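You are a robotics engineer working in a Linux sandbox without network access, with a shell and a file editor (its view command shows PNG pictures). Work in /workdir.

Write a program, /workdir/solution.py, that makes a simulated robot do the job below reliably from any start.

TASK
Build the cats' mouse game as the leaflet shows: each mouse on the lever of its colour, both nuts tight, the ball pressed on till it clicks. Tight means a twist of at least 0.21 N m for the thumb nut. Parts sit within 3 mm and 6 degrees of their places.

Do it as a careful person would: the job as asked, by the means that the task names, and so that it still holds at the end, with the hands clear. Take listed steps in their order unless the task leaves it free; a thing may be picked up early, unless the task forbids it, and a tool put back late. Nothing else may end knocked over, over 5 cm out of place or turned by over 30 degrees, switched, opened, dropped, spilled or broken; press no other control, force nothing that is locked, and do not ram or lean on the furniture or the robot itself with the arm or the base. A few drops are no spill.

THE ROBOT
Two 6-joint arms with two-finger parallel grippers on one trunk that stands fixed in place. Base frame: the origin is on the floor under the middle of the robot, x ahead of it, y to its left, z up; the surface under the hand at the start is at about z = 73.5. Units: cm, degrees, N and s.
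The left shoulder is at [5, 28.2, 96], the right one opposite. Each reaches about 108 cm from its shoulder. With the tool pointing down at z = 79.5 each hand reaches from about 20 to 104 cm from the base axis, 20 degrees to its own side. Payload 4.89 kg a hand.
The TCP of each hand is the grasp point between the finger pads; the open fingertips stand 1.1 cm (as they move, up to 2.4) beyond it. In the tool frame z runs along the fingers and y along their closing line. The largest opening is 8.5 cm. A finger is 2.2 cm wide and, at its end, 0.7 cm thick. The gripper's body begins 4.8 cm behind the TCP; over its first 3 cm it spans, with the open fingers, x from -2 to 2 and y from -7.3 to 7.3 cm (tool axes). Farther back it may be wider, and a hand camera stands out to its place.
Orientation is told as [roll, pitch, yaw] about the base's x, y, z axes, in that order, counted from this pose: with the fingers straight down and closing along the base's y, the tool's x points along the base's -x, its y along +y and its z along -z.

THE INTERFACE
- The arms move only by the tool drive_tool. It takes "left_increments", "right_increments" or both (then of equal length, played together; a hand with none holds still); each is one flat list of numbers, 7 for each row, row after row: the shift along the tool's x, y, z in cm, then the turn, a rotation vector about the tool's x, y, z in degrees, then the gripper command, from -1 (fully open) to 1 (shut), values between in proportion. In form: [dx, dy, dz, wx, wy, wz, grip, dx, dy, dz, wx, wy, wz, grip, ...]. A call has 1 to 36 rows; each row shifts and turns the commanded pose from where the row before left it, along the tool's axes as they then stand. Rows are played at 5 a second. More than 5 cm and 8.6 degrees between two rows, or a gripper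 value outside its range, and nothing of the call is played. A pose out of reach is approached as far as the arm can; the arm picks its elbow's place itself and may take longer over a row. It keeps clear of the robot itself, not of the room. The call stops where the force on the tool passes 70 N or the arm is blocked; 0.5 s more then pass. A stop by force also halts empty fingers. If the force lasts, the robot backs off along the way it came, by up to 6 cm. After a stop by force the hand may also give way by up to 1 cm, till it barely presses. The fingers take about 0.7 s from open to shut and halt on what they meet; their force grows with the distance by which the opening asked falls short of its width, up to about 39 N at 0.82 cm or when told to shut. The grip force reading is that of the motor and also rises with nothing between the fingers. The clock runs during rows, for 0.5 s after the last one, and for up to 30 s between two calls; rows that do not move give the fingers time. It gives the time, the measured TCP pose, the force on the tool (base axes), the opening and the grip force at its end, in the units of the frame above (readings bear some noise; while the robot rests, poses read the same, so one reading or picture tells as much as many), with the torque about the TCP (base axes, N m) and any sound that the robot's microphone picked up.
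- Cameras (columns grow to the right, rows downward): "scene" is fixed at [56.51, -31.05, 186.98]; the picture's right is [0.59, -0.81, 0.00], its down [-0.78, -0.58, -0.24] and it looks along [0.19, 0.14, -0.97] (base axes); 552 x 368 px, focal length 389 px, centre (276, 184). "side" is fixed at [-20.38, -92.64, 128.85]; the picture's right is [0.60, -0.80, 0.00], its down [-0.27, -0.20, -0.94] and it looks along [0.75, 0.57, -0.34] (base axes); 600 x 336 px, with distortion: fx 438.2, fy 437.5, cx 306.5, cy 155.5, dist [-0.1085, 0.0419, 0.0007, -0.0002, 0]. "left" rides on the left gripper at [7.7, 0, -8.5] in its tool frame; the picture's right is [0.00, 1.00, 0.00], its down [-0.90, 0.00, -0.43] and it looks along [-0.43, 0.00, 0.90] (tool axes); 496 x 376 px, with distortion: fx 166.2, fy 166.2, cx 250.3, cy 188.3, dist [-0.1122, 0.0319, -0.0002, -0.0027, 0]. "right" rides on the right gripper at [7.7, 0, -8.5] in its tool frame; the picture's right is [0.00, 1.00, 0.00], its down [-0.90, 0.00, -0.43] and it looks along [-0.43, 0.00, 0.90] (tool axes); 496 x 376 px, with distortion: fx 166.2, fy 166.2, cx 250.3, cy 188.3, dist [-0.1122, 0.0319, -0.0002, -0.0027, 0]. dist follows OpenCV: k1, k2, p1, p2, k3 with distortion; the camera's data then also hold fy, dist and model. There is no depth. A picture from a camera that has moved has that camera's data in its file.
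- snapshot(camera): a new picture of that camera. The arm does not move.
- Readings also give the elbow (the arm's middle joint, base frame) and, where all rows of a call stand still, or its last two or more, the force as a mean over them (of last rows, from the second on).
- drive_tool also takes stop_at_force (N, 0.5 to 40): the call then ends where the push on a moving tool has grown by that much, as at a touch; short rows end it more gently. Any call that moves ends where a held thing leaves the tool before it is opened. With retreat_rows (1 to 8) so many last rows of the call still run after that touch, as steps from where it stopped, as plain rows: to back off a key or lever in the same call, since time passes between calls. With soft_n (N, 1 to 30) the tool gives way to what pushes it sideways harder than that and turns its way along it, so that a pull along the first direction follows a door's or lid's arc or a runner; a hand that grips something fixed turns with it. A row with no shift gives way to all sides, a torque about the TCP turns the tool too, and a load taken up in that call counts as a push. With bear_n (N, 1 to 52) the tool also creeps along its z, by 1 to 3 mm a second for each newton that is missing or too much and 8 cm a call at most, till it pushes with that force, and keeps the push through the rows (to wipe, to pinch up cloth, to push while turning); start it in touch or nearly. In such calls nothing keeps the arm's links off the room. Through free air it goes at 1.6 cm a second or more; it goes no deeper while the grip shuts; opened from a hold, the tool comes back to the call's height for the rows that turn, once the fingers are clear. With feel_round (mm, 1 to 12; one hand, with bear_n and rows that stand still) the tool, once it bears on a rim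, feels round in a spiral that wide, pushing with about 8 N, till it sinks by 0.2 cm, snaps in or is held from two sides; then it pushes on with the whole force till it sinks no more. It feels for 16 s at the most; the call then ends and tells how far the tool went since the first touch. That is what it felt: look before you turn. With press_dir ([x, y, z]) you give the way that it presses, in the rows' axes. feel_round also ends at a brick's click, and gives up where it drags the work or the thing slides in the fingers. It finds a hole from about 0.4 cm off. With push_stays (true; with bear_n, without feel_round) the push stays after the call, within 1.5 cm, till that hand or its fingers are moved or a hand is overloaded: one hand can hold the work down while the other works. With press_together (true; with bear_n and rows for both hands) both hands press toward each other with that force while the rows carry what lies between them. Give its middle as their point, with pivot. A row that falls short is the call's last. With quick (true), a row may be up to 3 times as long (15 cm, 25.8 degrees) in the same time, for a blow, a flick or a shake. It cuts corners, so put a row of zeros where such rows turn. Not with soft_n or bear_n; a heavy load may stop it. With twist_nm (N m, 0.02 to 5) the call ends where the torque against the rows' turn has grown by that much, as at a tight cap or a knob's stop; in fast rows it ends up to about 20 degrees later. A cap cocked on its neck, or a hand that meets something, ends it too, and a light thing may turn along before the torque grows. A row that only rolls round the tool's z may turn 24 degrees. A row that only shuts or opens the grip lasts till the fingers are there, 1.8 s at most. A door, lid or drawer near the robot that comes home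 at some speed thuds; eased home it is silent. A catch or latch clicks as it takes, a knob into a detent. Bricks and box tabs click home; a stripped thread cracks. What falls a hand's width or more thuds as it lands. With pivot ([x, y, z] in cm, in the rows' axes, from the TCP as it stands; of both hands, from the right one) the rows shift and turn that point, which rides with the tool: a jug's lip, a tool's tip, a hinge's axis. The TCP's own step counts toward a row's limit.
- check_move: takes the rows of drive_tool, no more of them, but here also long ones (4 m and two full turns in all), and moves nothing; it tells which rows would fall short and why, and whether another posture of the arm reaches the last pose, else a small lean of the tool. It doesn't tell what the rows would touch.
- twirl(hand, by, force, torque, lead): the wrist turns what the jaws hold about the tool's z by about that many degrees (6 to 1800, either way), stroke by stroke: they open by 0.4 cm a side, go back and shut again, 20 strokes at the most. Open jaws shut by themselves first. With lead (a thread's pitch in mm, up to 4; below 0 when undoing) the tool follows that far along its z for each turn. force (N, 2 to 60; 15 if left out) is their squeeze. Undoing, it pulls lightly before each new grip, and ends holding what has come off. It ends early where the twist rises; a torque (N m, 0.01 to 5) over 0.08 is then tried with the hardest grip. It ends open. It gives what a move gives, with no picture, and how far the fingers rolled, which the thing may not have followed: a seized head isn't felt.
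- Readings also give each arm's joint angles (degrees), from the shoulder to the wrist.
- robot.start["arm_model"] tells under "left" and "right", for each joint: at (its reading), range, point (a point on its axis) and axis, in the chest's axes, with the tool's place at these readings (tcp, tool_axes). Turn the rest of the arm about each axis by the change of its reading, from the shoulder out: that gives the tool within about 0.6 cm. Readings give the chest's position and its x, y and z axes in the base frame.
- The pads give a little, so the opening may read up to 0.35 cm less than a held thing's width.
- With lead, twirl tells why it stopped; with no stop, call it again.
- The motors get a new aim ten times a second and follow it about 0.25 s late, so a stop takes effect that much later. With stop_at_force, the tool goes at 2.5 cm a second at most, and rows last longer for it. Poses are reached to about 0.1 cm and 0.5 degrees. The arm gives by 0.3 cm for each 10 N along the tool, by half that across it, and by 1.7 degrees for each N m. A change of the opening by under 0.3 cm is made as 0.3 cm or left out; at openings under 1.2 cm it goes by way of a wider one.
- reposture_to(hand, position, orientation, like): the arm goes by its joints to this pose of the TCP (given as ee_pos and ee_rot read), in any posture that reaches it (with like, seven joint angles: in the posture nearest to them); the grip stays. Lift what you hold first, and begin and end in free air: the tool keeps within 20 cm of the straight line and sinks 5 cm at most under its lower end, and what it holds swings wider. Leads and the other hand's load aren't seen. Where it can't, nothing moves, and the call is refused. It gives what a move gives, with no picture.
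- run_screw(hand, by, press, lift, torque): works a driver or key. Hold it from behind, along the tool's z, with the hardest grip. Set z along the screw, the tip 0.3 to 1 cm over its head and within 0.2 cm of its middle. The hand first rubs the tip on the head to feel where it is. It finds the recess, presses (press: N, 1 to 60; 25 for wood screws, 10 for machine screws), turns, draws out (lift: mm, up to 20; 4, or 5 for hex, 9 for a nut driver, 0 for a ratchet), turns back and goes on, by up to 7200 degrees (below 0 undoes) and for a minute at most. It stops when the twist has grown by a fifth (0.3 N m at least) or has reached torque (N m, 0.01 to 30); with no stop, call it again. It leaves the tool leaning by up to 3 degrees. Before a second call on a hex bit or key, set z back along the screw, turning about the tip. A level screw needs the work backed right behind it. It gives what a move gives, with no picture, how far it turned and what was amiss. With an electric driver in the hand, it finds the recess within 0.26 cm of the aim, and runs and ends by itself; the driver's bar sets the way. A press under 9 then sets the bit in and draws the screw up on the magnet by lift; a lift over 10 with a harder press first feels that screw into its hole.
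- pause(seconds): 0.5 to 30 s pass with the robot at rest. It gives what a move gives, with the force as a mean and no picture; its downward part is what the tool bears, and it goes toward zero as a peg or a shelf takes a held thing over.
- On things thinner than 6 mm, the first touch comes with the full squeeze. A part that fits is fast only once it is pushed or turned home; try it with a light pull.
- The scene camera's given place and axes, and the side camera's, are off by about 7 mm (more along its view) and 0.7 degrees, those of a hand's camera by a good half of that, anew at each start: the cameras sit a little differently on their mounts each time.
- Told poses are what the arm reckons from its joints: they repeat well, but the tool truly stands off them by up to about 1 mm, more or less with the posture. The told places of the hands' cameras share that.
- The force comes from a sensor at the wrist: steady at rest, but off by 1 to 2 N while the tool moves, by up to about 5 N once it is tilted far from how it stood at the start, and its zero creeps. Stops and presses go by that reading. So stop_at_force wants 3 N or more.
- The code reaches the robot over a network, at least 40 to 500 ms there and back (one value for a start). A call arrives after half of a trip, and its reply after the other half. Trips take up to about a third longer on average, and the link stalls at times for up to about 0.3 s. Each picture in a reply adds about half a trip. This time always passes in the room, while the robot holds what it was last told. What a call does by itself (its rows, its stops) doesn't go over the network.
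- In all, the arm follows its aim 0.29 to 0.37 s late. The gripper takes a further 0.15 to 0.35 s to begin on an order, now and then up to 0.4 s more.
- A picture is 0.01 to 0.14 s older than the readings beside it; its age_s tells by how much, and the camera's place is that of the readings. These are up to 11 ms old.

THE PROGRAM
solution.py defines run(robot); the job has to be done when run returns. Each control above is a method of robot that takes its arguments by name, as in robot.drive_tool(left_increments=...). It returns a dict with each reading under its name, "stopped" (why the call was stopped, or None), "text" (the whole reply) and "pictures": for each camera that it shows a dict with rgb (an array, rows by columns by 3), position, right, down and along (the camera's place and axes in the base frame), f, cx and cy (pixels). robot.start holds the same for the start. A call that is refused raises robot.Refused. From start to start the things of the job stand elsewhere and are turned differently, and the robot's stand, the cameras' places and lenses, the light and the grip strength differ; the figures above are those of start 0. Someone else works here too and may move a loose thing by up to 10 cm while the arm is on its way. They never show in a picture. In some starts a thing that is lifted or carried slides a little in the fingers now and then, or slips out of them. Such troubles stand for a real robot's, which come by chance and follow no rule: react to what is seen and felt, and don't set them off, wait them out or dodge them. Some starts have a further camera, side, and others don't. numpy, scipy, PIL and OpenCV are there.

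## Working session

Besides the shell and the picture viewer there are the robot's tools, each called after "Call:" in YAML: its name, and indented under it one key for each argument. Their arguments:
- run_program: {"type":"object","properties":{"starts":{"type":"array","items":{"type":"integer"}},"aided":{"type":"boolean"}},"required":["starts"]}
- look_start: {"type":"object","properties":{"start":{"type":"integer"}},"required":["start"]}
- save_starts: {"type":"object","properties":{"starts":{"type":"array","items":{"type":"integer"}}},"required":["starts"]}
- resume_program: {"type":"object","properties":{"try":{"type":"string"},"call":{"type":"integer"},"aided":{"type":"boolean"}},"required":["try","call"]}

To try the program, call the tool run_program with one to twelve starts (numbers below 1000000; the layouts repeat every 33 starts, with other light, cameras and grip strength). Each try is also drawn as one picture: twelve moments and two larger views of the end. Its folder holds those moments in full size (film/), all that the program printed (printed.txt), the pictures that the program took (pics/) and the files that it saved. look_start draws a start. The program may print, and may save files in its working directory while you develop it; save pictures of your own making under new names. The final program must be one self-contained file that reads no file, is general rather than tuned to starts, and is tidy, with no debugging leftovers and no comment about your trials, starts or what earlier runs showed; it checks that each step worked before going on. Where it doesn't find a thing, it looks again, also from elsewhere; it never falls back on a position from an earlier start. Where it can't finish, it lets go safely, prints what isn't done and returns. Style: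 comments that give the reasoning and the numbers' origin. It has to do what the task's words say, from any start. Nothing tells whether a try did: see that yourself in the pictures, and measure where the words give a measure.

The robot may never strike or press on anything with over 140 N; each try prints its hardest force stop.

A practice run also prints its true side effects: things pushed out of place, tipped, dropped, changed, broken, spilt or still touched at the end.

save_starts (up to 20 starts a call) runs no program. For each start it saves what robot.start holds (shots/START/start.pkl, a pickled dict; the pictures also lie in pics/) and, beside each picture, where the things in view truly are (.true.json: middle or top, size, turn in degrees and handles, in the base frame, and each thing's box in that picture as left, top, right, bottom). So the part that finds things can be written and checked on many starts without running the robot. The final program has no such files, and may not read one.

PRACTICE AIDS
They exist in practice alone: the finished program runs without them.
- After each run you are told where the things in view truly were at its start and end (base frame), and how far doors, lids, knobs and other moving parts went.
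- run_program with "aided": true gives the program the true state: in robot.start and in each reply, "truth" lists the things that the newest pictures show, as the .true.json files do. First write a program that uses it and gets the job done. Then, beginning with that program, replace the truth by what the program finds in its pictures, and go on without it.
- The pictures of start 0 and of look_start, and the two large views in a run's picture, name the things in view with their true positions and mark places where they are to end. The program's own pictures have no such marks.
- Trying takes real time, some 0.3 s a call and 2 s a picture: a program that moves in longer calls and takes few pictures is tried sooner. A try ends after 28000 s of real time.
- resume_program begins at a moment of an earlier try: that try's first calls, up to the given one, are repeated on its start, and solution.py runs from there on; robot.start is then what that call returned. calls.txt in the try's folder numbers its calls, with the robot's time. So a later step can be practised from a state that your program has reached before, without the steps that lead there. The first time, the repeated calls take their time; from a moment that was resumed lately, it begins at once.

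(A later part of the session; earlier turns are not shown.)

```bash
cd /workdir && cut -c1-260 runs/050_start97/log.txt; cat src/70_hands.py
```

```text
[313]    line up [ 0.07 -0.06 -1.55] [ 0.35  0.34 -0.01] held [-0.01  0.01 -0.04] [-0.03  0.22  0.  ] base 0.12 [ 0.13  0.29 -0.42] sup [0.76 0.87 0.77]
[315]    line up [-0.01  0.01  0.  ] [-0.   -0.19  0.01] held [-0.01  0.01 -0.04] [-0.11  0.27  0.  ] base 0.09 [ 0.17  0.17 -0.43] sup [0.75 0.84 0.78]
[317]    lower 4 [0.01 0.01 0.01] F [-0.2 -0.2  1.4] M [ 0.02 -0.04  0.  ] True
[324]    facing yellow -7.0 0.73 [-7, -8, -6]
[327] take yellow mouse left angles [ -0.29  -1.11 -66.47] shift [ 0.01  0.04 -0.01] 1.0deg merit 0.85
[330]    width 2.67 2.7 off [ 0.04 -0.01 -0.03] [-0.2   0.09  0.27] F [0.  0.4 1.1] None
[330]    twist -5.7
[338]    facing yellow -0.2 0.75 [1, -1, -2]
[339]    seated [-0.07 -0.1   0.02] [-0.28  0.43  0.03] off 0.13 sup 0.83 0.62 base [79.77  1.92 74.45] [ 0.   -0.37 -0.52]
[339] ===== step ('mouse', 'green') t=733
[344] holds green mouse [ 81.03 -31.65  76.67] [  1.58 -33.56   2.21] merit 0.91 lean 0 flat True
[344] plan green mouse [ 81.03 -31.65  76.67] merit 0.91 lean 0 flat True 0.9
[347] take green mouse right angles [   0.02   -5.17 -100.  ] shift [ 0.07 -0.06  0.  ] 1.0deg merit 0.92
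[350]    width 2.67 2.7 off [-0.07  0.03  0.01] [-0.21  0.03  0.1 ] F [-0.1  0.2  1.6] None
[350]    draw in [7.93 1.04 0.6 ] 0.81 1.1
[353]    line up [ 0.12 -0.49 -1.88] [-0.01  0.37 -0.02] held [-0.09  0.14 -0.07] [ 0.2   0.5  -0.02] base 0.01 [-0.29 -0.21 -0.54] sup [0.64 0.7  0.85]
[355]    line up [-0.04 -0.04  0.07] [ 0.83 -0.26 -0.  ] held [-0.1   0.16 -0.07] [-0.    0.62  0.  ] base 0.03 [ 0.02 -0.17 -0.57] sup [0.62 0.72 0.83]
[357]    lower 4 [-0.04 -0.02  0.11] F [0.4 0.3 1.4] M [-0.06  0.01  0.01] True
[364]    facing green 6.8 0.8 [7, 7, 7]
[367] take green mouse right angles [-0.23 -4.68 66.41] shift [-0.03  0.01  0.02] 0.1deg merit 0.94
[370]    width 2.67 2.7 off [-0.02  0.03  0.01] [ 0.03  0.22 -0.01] F [ 1.  -0.1  1.3] None
[370]    twist 6.8
[378]    facing green -3.7 0.83 [-5, -3, -7]
[381] take green mouse right angles [-0.37 -4.69 55.81] shift [-0.04  0.02  0.02] 0.0deg merit 0.96
[384]    width 2.67 2.7 off [-0.    0.08 -0.05] [ 0.19 -0.29  0.29] F [0.5 0.2 1.1] None
[384]    twist -3.4
[392]    facing green -4.2 0.84 [-4, -2, -6]
[395] take green mouse right angles [-0.38 -9.43 55.36] shift [-0.05  0.02  0.02] 0.0deg merit 0.96
[398]    width 2.67 2.7 off [-0.03  0.09 -0.03] [ 0.17  0.07 -0.06] F [ 2.1 -1.1  1.3] None
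[398]    twist -4.3
[402]    seated [-0.11  0.09  0.08] [-0.98  0.02 -0.07] off 0.21 sup 0.90 0.72 base [79.7   1.88 74.47] [ 0.23  0.   -0.38]
[402] ===== step ('mouse', 'blue') t=850
[407] holds blue mouse [88.51 46.52 76.64] [ 8.52 44.7   1.99] merit 0.91 lean 0 flat True
[407] plan blue mouse [88.51 46.52 76.64] merit 0.91 lean 0 flat True 0.3
[410] take blue mouse left angles [-0.06  0.19 -2.  ] shift [-0.02 -0.01 -0.  ] 0.2deg merit 0.95
[413]    width 2.67 2.7 off [ 0.04 -0.    0.03] [-0.24  0.19  0.1 ] F [-0.6  0.   0.9] None
[415]    line up [ 0.09 -0.01 -1.67] [-0.35  0.96 -0.2 ] held [-0.03  0.02 -0.02] [0.04 0.31 0.  ] base 0.06 [ 0.08  0.59 -0.52] sup [0.7  0.88 0.78]
[417]    line up [-0.04 -0.01  0.06] [-0.41 -0.47 -0.26] held [-0.02  0.02 -0.02] [0.02 0.47 0.  ] base 0.04 [-0.03  0.38 -0.56] sup [0.68 0.86 0.79]
[419]    lower 4 [ 0.04 -0.   -0.03] F [-0.4  0.3  1.7] M [-0.01 -0.06 -0.01] True
[426]    facing blue -5.4 0.76 [-4, -5, -8]
[429] take blue mouse left angles [  0.1   -5.79 -80.94] shift [0.04 0.01 0.  ] 0.2deg merit 0.83
[432]    width 2.67 2.7 off [-0.04  0.1   0.01] [ 0.2  -0.09  0.04] F [ 0.2 -0.2  1.5] None
[432]    twist -5.3
[440]    facing blue -0.9 0.78 [-1, 0, -3]
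[441]    seated [ 0.03 -0.07 -0.05] [-0.09  0.38 -0.11] off 0.10 sup 0.94 0.67 base [79.73  1.89 74.47] [-0.16 -0.24 -0.46]


# ----------------------------------------------------------------------------------------------
# Handling: looking, taking and setting down.
# ----------------------------------------------------------------------------------------------

TOUCH = 4  # N; the force reading is off by 1 to 2 N while the tool moves
# How far a part may be off where it was taken, and how far it may slide and swing between the pads.
GRIPPED = (0.06, 0.04, 0.06, 0.3, 0.6, 0.3)
SLID, SWUNG = (0.5, 0.04, 0.5, 0.3, 0.6, 0.3), (0.5, 0.04, 0.5, 0.5, 8, 0.5)


class Setback(Exception):
    """Something did not go as planned, and the step is to be tried again."""


class Hands:
    def __init__(self, robot):
        self.robot, self.scene = robot, Scene()
        self.arms = [Arm(robot, "left"), Arm(robot, "right")]
        # The part in the working hand, the move that it was taken for, and its width in the grip.
        self.held, self.move, self.width = None, None, 0
        self.last, self.attempt, self.undone = None, 0, 0  # the part lifted last, and two counts

    def load(self, arm):
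        return self.held if self.held and arm is self.move.arm else None

    def nearest(self, point):
        return min(self.arms, key=lambda arm: arm.posture(pose(point, DOWN))[0])

    def park(self, arm):
        """Beside the robot and short of the table, the hand is out of the other one's way."""
        home = tool_pose((48, 46 * arm.side, 106))
        if apart(arm.aim, home)[0] > 2:
            self.fly(arm, home)

    def travel(self, arm, goal):
        self.park(next(other for other in self.arms if other is not arm))
        self.fly(arm, goal)

    def route(self, arm, goal):
        """The way across to over the goal. It keeps a held part low and, where it can, off the
        game and away from the table's edge: what slips out shall not fall far or be hard to get."""
        scene, ground, start, load = self.scene, Ground(self.scene), arm.aim, self.load(arm)
        points = np.vstack(hand_points(round(max(arm.asked, arm.opening), 1)))[::3]
        if load:
            points = np.r_[points, apply(load.T, load.shape.cloud[::2])]

        def lack(T):
            links = np.array(arm.posture(T)[2])
            return max(ground.lack(apply(T, points)), 6 - ground.gap(links, 5), 0)

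        def inboard(T):
            past = scene.past_side(np.r_[apply(T, points), np.array(arm.posture(T)[2]) + 5 * Y])
            return arm.within_reach(shifted(T, -max(past - 1.5, 0) * Y))

        def way(bend, share):
            """Bent aside by so much at that share of its length; never steeper than 3 in 2."""
            path = [start, *line(start, goal, 3.0)]
            out = np.interp(np.linspace(0, 1, len(path)), (0, share, 1), (0, bend, 0))
            aside = unit(np.cross((goal - start)[:3, 3], Z))
            path = [shifted(T, k * aside + (min(start[2, 3], goal[2, 3]) - T[2, 3]) * Z)
                    for T, k in zip(path, out)]
            gone = np.r_[0, np.cumsum([sum(apart(a, b) / np.array((1, 3)))
                                       for a, b in zip(path, path[1:])])]
            slope = 1.5 * np.maximum(abs(gone - gone[:, None]) - 4, 0)
            for _ in range(3):  # raised, a pose may be out of reach, and drawn in it may be too low
                path = [inboard(T) for T in path]
                tops = np.array([T[2, 3] + lack(T) for T in path])
                tops[[0, -1]] = np.maximum(tops[[0, -1]], (start[2, 3], goal[2, 3]))
                path = [shifted(T, (z - T[2, 3]) * Z) for T, z in zip(path, (tops - slope).max(1))]
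            spots = np.array([T[:3, 3] for T in path])
            risk = (spots[:, 2] - BOARD + 8 * np.array([scene.over_base(p, 1) for p in spots])
                    + (40 * scene.peril(load, spots) if load else 0))
            return risk[1:] @ np.diff(gone), [arm.within_reach(T) for T in path]

        far = load and np.linalg.norm((goal - start)[:2, 3]) > 10
        bends = product((-12, -8, -4, 4, 8, 12), (0.35, 0.65)) if far else ()
        return min((way(*bend) for bend in ((0, 0.5), *bends)), key=lambda entry: entry[0])[1]

    def fly(self, arm, goal):
        """Goes up, across and down."""
        if self.scene.base.T is None:  # the first looks are all taken from above the post's height
            arm.go(goal, goal)
            return
        across = self.route(arm, goal)
        # The arm lags and would cut the corners, so it waits there.
        up, down = ([arm.within_reach(T) for T in line(a, b, 3.0)] if apart(a, b)[0] > 0.5 else []
                    for a, b in ((arm.aim, across[0]), (across[-1], goal)))
        stopped = arm.go(*up, *up[-1:], *across, *across[-1:] * bool(down), *down, step=4.9)
        self.check_hold(arm)
        if stopped or apart(arm.tool, arm.within_reach(goal))[0] > 3:
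            raise Setback(f"the {arm.name} arm did not get where it should")

    def check_hold(self, arm):
        part, gone = self.load(arm), "left the tool" in (arm.reply["stopped"] or "")
        if part and (gone or arm.opening < min(part.kind.thinnest, self.width) - 0.55):
            part.T, part.held, self.held = arm.tool @ part.T, False, None
            part.T[2, 3] = BOARD + 1
            arm.grip(min(self.move.wide, self.move.release))  # they may have shut on the game
            raise Setback(f"the {part.name} is not in the fingers")
        if part and abs(arm.opening - self.width) > 0.5:
            self.width = arm.opening
            raise Setback(f"the {part.name} has turned in the fingers")

    def look_at(self, arm, point, earlier=(), distance=17, but=None):
        """Takes a picture of the point, from a side that the earlier views leave open."""
        ground, options = Ground(self.scene), []
        covers = [b for b in self.scene.bodies(but, near=point, radius=12) if not b.held]
        around = point + 1.2 * ring(8) + 0.5 * Z
        sight = turn(X, -8) @ Z  # just ahead of the fingers
        for lean, yaw, more in product((0, 15, 30, 45), range(-120, 121, 30), (0, 5, 11)):
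            R = turn(Y, -lean) @ turn(Z, yaw) @ DOWN
            tool = pose(point - R @ apply(MOUNT, (distance + more) * sight), R)
            eye, (stretch, roll, _) = (tool @ MOUNT)[:3, 3], arm.posture(tool)
            parallax = min([50, *(angle(eye - point, v.eye[:3, 3] - point) for v in earlier)])
            cost = more / 8 + lean / 50 - parallax / 15 + apart(tool, arm.aim)[1] / 200
            cost += 3 * sum(hidden(around, eye, b.shape, b.T, 0).mean() for b in covers)
            cost += 500 * max(stretch - STRETCH, 0) + 50 * (abs(roll) > 160)
            cost += self.scene.chance.uniform(0, min(self.attempt, 2))  # after a setback, from elsewhere
            options.append((cost, tool))
        tools = [arm.within_reach(tool) for _, tool in sorted(options, key=lambda entry: entry[0])]
        high = arm.within_reach(shifted(tools[0], 20 * Z))
        arm.asked = OPEN
        self.travel(arm, next((T for T in tools if ground.room(arm, T, OPEN, 1.6) > 2
                               and T[2, 3] > BOARD + 7.5), high))
        return arm.look()

    def survey(self):
        """Pictures of all that the arms can reach: a near row leaning forward, then a far one."""
        views = []
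        for arm in self.arms:
            arm.asked = OPEN
            # The forearm runs 13 outboard of the hand, and on the left a tall cabinet stands near.
            outer, inner = (39, 2) if arm.side > 0 else (-62, -14)
            for x, y, z, pitch in [*((68, y, 97, -12) for y in np.linspace(outer, inner, 3)),
                                   *((80, y, 99, 0) for y in np.linspace(inner, outer, 4))]:
                # After a setback the pictures are taken from a little elsewhere.
                inward = self.scene.chance.uniform(0, 4 * min(self.attempt, 2))
                self.travel(arm, tool_pose((x, y - arm.side * inward, z), (0, pitch, 0)))
                views.append(arm.look())
        return views

    def first_look(self):
        """Finds the base, learns from it how the cameras sit, and finds the parts."""
        views = self.survey()
        if not self.scene.find_base(views):
            self.scene.base.T = None
            raise Setback("the base was not found")
        x, y, _ = self.scene.base.T[:3, 3]
        for arm in self.arms[::-1]:
            for angles in (0, 0, 65), (0, -35, 0), (0, 0, -65):
                place = (min(x - 9, 79), arm.side * max(arm.side * (y + 2), -2), 99)
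                self.travel(arm, tool_pose(place, angles))
                views.append(arm.look())
        self.scene.calibrate(views)
        self.scene.find_parts(views)

    def inspect(self, part):
        """Close looks from different sides tell just how a loose part lies."""
        for _ in range(3):
            if part.T is None:  # it may also have been taken for another: a yellow mouse for a nut
                self.scene.find_again(self.survey(), [part] * (self.attempt % 2))
            if part.T is None:
                break
            point, arm, views = part.centre, self.nearest(part.centre), []
            for _ in range(2 + part.astray):
                views.append(self.look_at(arm, point, views, but=part))
            if self.scene.over_base(point):
                self.scene.find_base_near(views)
            if self.scene.find_near(part, views) and np.linalg.norm(part.centre - point) < 3:
                if part.sort == "mouse" and part.lean < 5:
                    part.T = facing(part, views)
                return views
        raise Setback(f"the {part.name} was not found")

    def grasp(self, part, move, views):
        """Grips the part as planned, after a last look from just above it."""
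        arm, grip = move.arm, inv(part.T) @ move.start @ move.grip
        self.move, part.missed = move, part.missed + 1
        views = ([v for v in views if v.camera is arm.camera]
                 or [self.look_at(arm, part.centre, but=part)])
        closing = (part.T @ grip)[:3, 1]
        back = RISE * unit(Z - closing * closing[2])
        arm.asked = move.wide
        self.travel(arm, shifted(part.T @ grip, back))
        arm.grip(move.wide)
        views.append(arm.look())
        slack = (0.3, 0.3, 0.02, 0.2, 0.2, 3) if part.flat else (0.3, 0.3, 0.3, 4, 4, 4)
        body, _ = self.scene.judge(part, part.T, views, slack, (2, 1.2, 0.8))
        # Only its edges count here: in the hand's shadow the colour is lost.
        merit = self.scene.judge(part, body.T, views[-1:], ARM_SLACK, (1.2,))[0].support
        if part.sort == "mouse" and part.lean < 5:
            body.T = facing(body, views)
        log("take", part.name, arm.name, "angles", angles_of(body.T @ grip), "shift", body.T[:3, 3] - part.T[:3, 3], f"{apart(body.T, part.T)[1]:.1f}deg merit {merit:.2f}")  # DBG
        if merit < 0.5 or apart(body.T, part.T)[0] > 0.6 or apart(body.T, part.T)[1] > 15:
            raise Setback(f"the {part.name} is not where it was")
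        self.close_on(part, move, body.T @ grip, back)

    def take(self, part, move, views):
        """Grips a loose part and gets it ready to be carried off."""
        self.grasp(part, move, views)
        arm, tool = move.arm, move.arm.aim
        # What lies on the game may be caught in it, and the game must not come up with it.
        if self.scene.over_base(tool[:3, 3]):
            gap = Ground(self.scene).gap(apply(tool @ part.T, part.shape.cloud), 0.2)
            if arm.go(shifted(arm.aim, (1.5 - min(gap, 0)) * Z), step=0.3, stop_at_force=6):
                self.check_hold(arm)
                arm.go(tool)
                self.release(arm, move.wide)
                raise Setback(f"the {part.name} is caught")
        self.last, part.missed = part, 0
        self.draw_in(arm, part)

    def draw_in(self, arm, part):
        """Brings a part that was taken near the table's edge inward, low and slowly, before it is
        lifted: if it slipped out over the edge, it would be lost."""
        scene, ground, start = self.scene, Ground(self.scene), arm.aim
        cloud, middle = apply(start @ part.T, part.shape.cloud), apply(start @ part.T, part.kind.middle)
        # Risks are summed over rows; lifting it and getting away takes some 10.
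        least, path = 10 * scene.peril(part, middle), []
        for way in ring(24) if least > 1 else ():
            shifts = [k * way for k in range(15) if arm.reaches(shifted(start, k * way + RISE * Z))]
            room = [min(ground.gap(cloud + shift, 0.4), ground.room(arm, shifted(start, shift), self.width))
                    for shift in shifts]
            lifts = np.maximum.accumulate(0.6 - np.array(room + room[-1:]))[1:]  # a step ahead
            risk = 0
            for k, (shift, lift) in enumerate(takewhile(lambda entry: entry[1] < 4, zip(shifts, lifts))):
                risk += scene.peril(part, middle + shift, max(lift, 0)) + 0.05
                if risk + 10 * scene.peril(part, middle + shift) < least:
                    least = risk + 10 * scene.peril(part, middle + shift)
                    path = [shifted(start, s + max(z, 0.6) * Z) for s, z in zip(shifts[:k + 1], lifts)]
        if path:
            log("   draw in", path[-1][:3, 3] - start[:3, 3], round(least, 2), round(10 * scene.peril(part, middle), 2))  # DBG
            arm.go(path[0], *path, step=1.5)
            self.check_hold(arm)

    def close_on(self, part, move, tool, back):
        """Brings the open hand to the tool pose, against the direction `back`, and grips."""
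        arm = move.arm
        arm.go(shifted(tool, back * 0.9))
        stopped = arm.go(tool, step=0.5, stop_at_force=TOUCH)
        if stopped and apart(arm.tool, tool)[0] > 0.25:
            arm.go(shifted(tool, back))
            raise Setback(f"the fingers met something beside the {part.name}")
        # A hard grip would squeeze the ball's bore oval, and then it would not go on its pin.
        width = move.width - 0.3 * part.kind.soft
        arm.grip(width if part.kind.soft else 0)
        for _ in range(3):  # now and then the jaws overshoot by a mm or two
            if part.kind.soft and arm.opening < width - 0.05:
                arm.grip(move.width + 0.5)
                arm.grip(width)
        log("   width", arm.opening, move.width, "off", (inv(arm.tool) @ tool)[:3, 3], rotvec((inv(arm.tool) @ tool)[:3, :3]), "F", arm.read("ft_force"), stopped)  # DBG
        if abs(width - arm.opening) > 0.4:
            arm.grip(move.wide)
            arm.go(shifted(tool, back))
            raise Setback(f"the {part.name} was not gripped as planned")
        # The pads centre the part; along them it is off by as much as the arm fell short.
        part.T = pose((inv(arm.tool) @ tool)[:3, 3] * (1, 0, 1)) @ inv(move.grip)
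        self.held, self.move, self.width, part.held = part, move, arm.opening, True

    def in_hand(self, view):
        """Where the held part is in the fingers: as it was taken, unless it has slid."""
        part, others = self.held, self.scene.bodies(self.held, near=view.tool[:3, 3], radius=10)
        # The squeezed ball looks farther off than it is. Hanging straight, it can only slide along z.
        scale = (0.02, 1, 1, 1, 1, 1) if part.kind.soft else 1
        fits = []
        # A freer fit always matches a little better, so it has to be better by a clear margin.
        for slack, margin in (GRIPPED, 0), (SLID, 0.15), (SWUNG, 0.25):
            body = Body(part.shape, part.T, np.multiply(slack, scale), True, part)
            fit([body], [view], others, (8, 5, 3, 2, 1) if margin else (2, 1.5, 1))
            fits.append((body.support - margin, body))
        taken, best = fits[0][1], max(fits, key=lambda entry: entry[0])[1]
        if max(body.support for _, body in fits) < 0.35:
            raise Setback(f"the {part.name} is not seen in the fingers")
        if best is not taken:
            log("   SLID", (best.T - part.T)[:3, 3], rotvec(best.T[:3, :3] @ part.T[:3, :3].T), np.array([b.support for _, b in fits]))  # DBG
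            part.T = best.T
        return Body(part.shape, part.T, taken.slack, True, part)

    def hand_over(self):
        """The other hand takes the held part over in the air."""
        part, first, second = self.held, self.move, self.move.then
        giver, taker = first.arm, second.arm
        self.travel(giver, first.goal @ first.grip)
        self.in_hand(giver.look())
        tool = giver.tool @ part.T @ inv(first.goal) @ second.start @ second.grip
        back, taker.asked = -RISE * tool[:3, 2], second.wide
        log("   hand over", giver.name, giver.tool[:3, 3], angles_of(giver.tool), tool[:3, 3], angles_of(tool))  # DBG
        self.fly(taker, shifted(tool, 2 * back))
        taker.grip(second.wide)
        self.close_on(part, second._replace(start=second.goal), tool, back)
        self.move = self.move._replace(wide=second.release)
        giver.grip(first.release)
        giver.go(shifted(giver.aim, -2 * RISE * giver.aim[:3, 2]), step=1.5)

    def release(self, arm, opening, rise=RISE):
        part, self.held = self.held, None
        part.T, part.held = arm.tool @ part.T, False
        arm.grip(opening)
        arm.go(arm.within_reach(shifted(arm.aim, rise * Z)), step=1.5)

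    def set_down(self, place):
        """Lowers the held part till it touches; returns how far over the place that was."""
        arm, tool = self.move.arm, place @ inv(self.held.T)
        self.travel(arm, shifted(tool, RISE * Z))
        arm.go(shifted(tool, -0.6 * Z), step=0.5, stop_at_force=TOUCH)
        self.check_hold(arm)
        log("   set down", arm.tool[:3, 3] - tool[:3, 3], bool(arm.reply["stopped"]))  # DBG
        return arm.tool[2, 3] - tool[2, 3]

    def put_back(self):
        self.set_down(self.move.start)
        self.release(self.move.arm, self.move.wide)

    def shift(self, part, move, views):
        """Moves a part to a free spot."""
        self.take(part, move, views)
        if move.then:
            self.hand_over()
        if self.set_down(self.move.goal) > 1:  # it has slid, or something was put there meanwhile
            self.put_back()
            self.scene.find_again(self.survey())
            raise Setback(f"the {part.name} could not be set down")
        self.release(self.move.arm, self.move.release)

    def nudge(self, part):
        """Slides a part that cannot be gripped a little way, with the shut fingertips on its top."""
        plan = plan_nudge(self.scene, self.arms, part)
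        log("nudge", part.name, plan and (plan[0].name, plan[1][:3, 3], angles_of(plan[1]), plan[2]))  # DBG
        if plan:
            arm, tool, shift = plan
            arm.asked = 0
            self.travel(arm, shifted(tool, RISE * Z))
            arm.grip(0)
            arm.go(shifted(tool, -0.5 * Z), step=0.3, stop_at_force=TOUCH)
            log("   touch", arm.tool[:3, 3] - tool[:3, 3], arm.read("ft_force"))  # DBG
            arm.go(shifted(arm.tool, -0.15 * Z))  # the arm gives 0.3 for 10 N: this adds 5 N
            log("   press", arm.tool[:3, 3] - tool[:3, 3], arm.read("ft_force"))  # DBG
            arm.go(shifted(arm.aim, shift), step=0.3, stop_at_force=12)
            log("   slid", arm.tool[:3, 3] - tool[:3, 3], arm.read("ft_force"), arm.reply["stopped"])  # DBG
            arm.go(shifted(arm.aim, RISE * Z), step=1.5)
            part.T, part.missed = shifted(part.T, shift / 2), 0
        return bool(plan)

    def holds_on(self, part, keep_clear=()):
        """Looks at a loose part; returns the views and the holds on it. If there are none, room is
        made: a loose neighbour is moved, or the part is nudged, or the last step is taken back."""
        scene, nudges = self.scene, 0

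        def holds(*without, daring=False):
            return Holds(self.arms, part.kind, [part.T], Ground(scene, part, *without), daring=daring)

        for _ in range(12):
            views = self.inspect(part)
            log("holds", part.name, part.centre, apply(inv(scene.base.T), part.centre), f"merit {part.merit:.2f} lean {part.lean:.0f} flat {part.flat}")  # DBG
            if part.missed > 2 and self.nudge(part):  # it may lie otherwise than it seems to
                continue
            take = holds()
            if take.hands():
                return views, take
            near = scene.bodies(part, scene.base, *scene.built, *keep_clear, near=part.centre,
                                radius=10) if len(keep_clear) < 3 else []
            in_way = [other for other in near if holds(other).hands()]
            take = holds(daring=True)
            if take.hands() and not in_way:
                return views, take
            undoable = list(takewhile(lambda other: other.sort != "nut", scene.built[::-1]))
            if in_way or holds(*near, daring=True).hands():
                cloud = apply(part.T, part.shape.cloud)
                self.put_aside(max(in_way or near, key=lambda other: depth_in(cloud, other).max()),
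                               (*keep_clear, part))
            elif nudges < 4 and self.nudge(part):
                nudges += 1
            elif (part.astray and self.undone < len(STEPS)
                  and holds(*near, *undoable, daring=True).hands()):
                self.undone, other = self.undone + 1, scene.built.pop()
                self.put_aside(other, (*keep_clear, part))
            else:
                break
        raise Setback(f"the fingers have no room at the {part.name}")

    def put_aside(self, part, keep_clear=()):
        views, take = self.holds_on(part, keep_clear)
        move = plan_rest(self.scene, Ground(self.scene, part, extra=keep_clear), part, take)
        if not move:
            raise Setback(f"there is no free spot for the {part.name}")
        self.shift(part, move, views)
```

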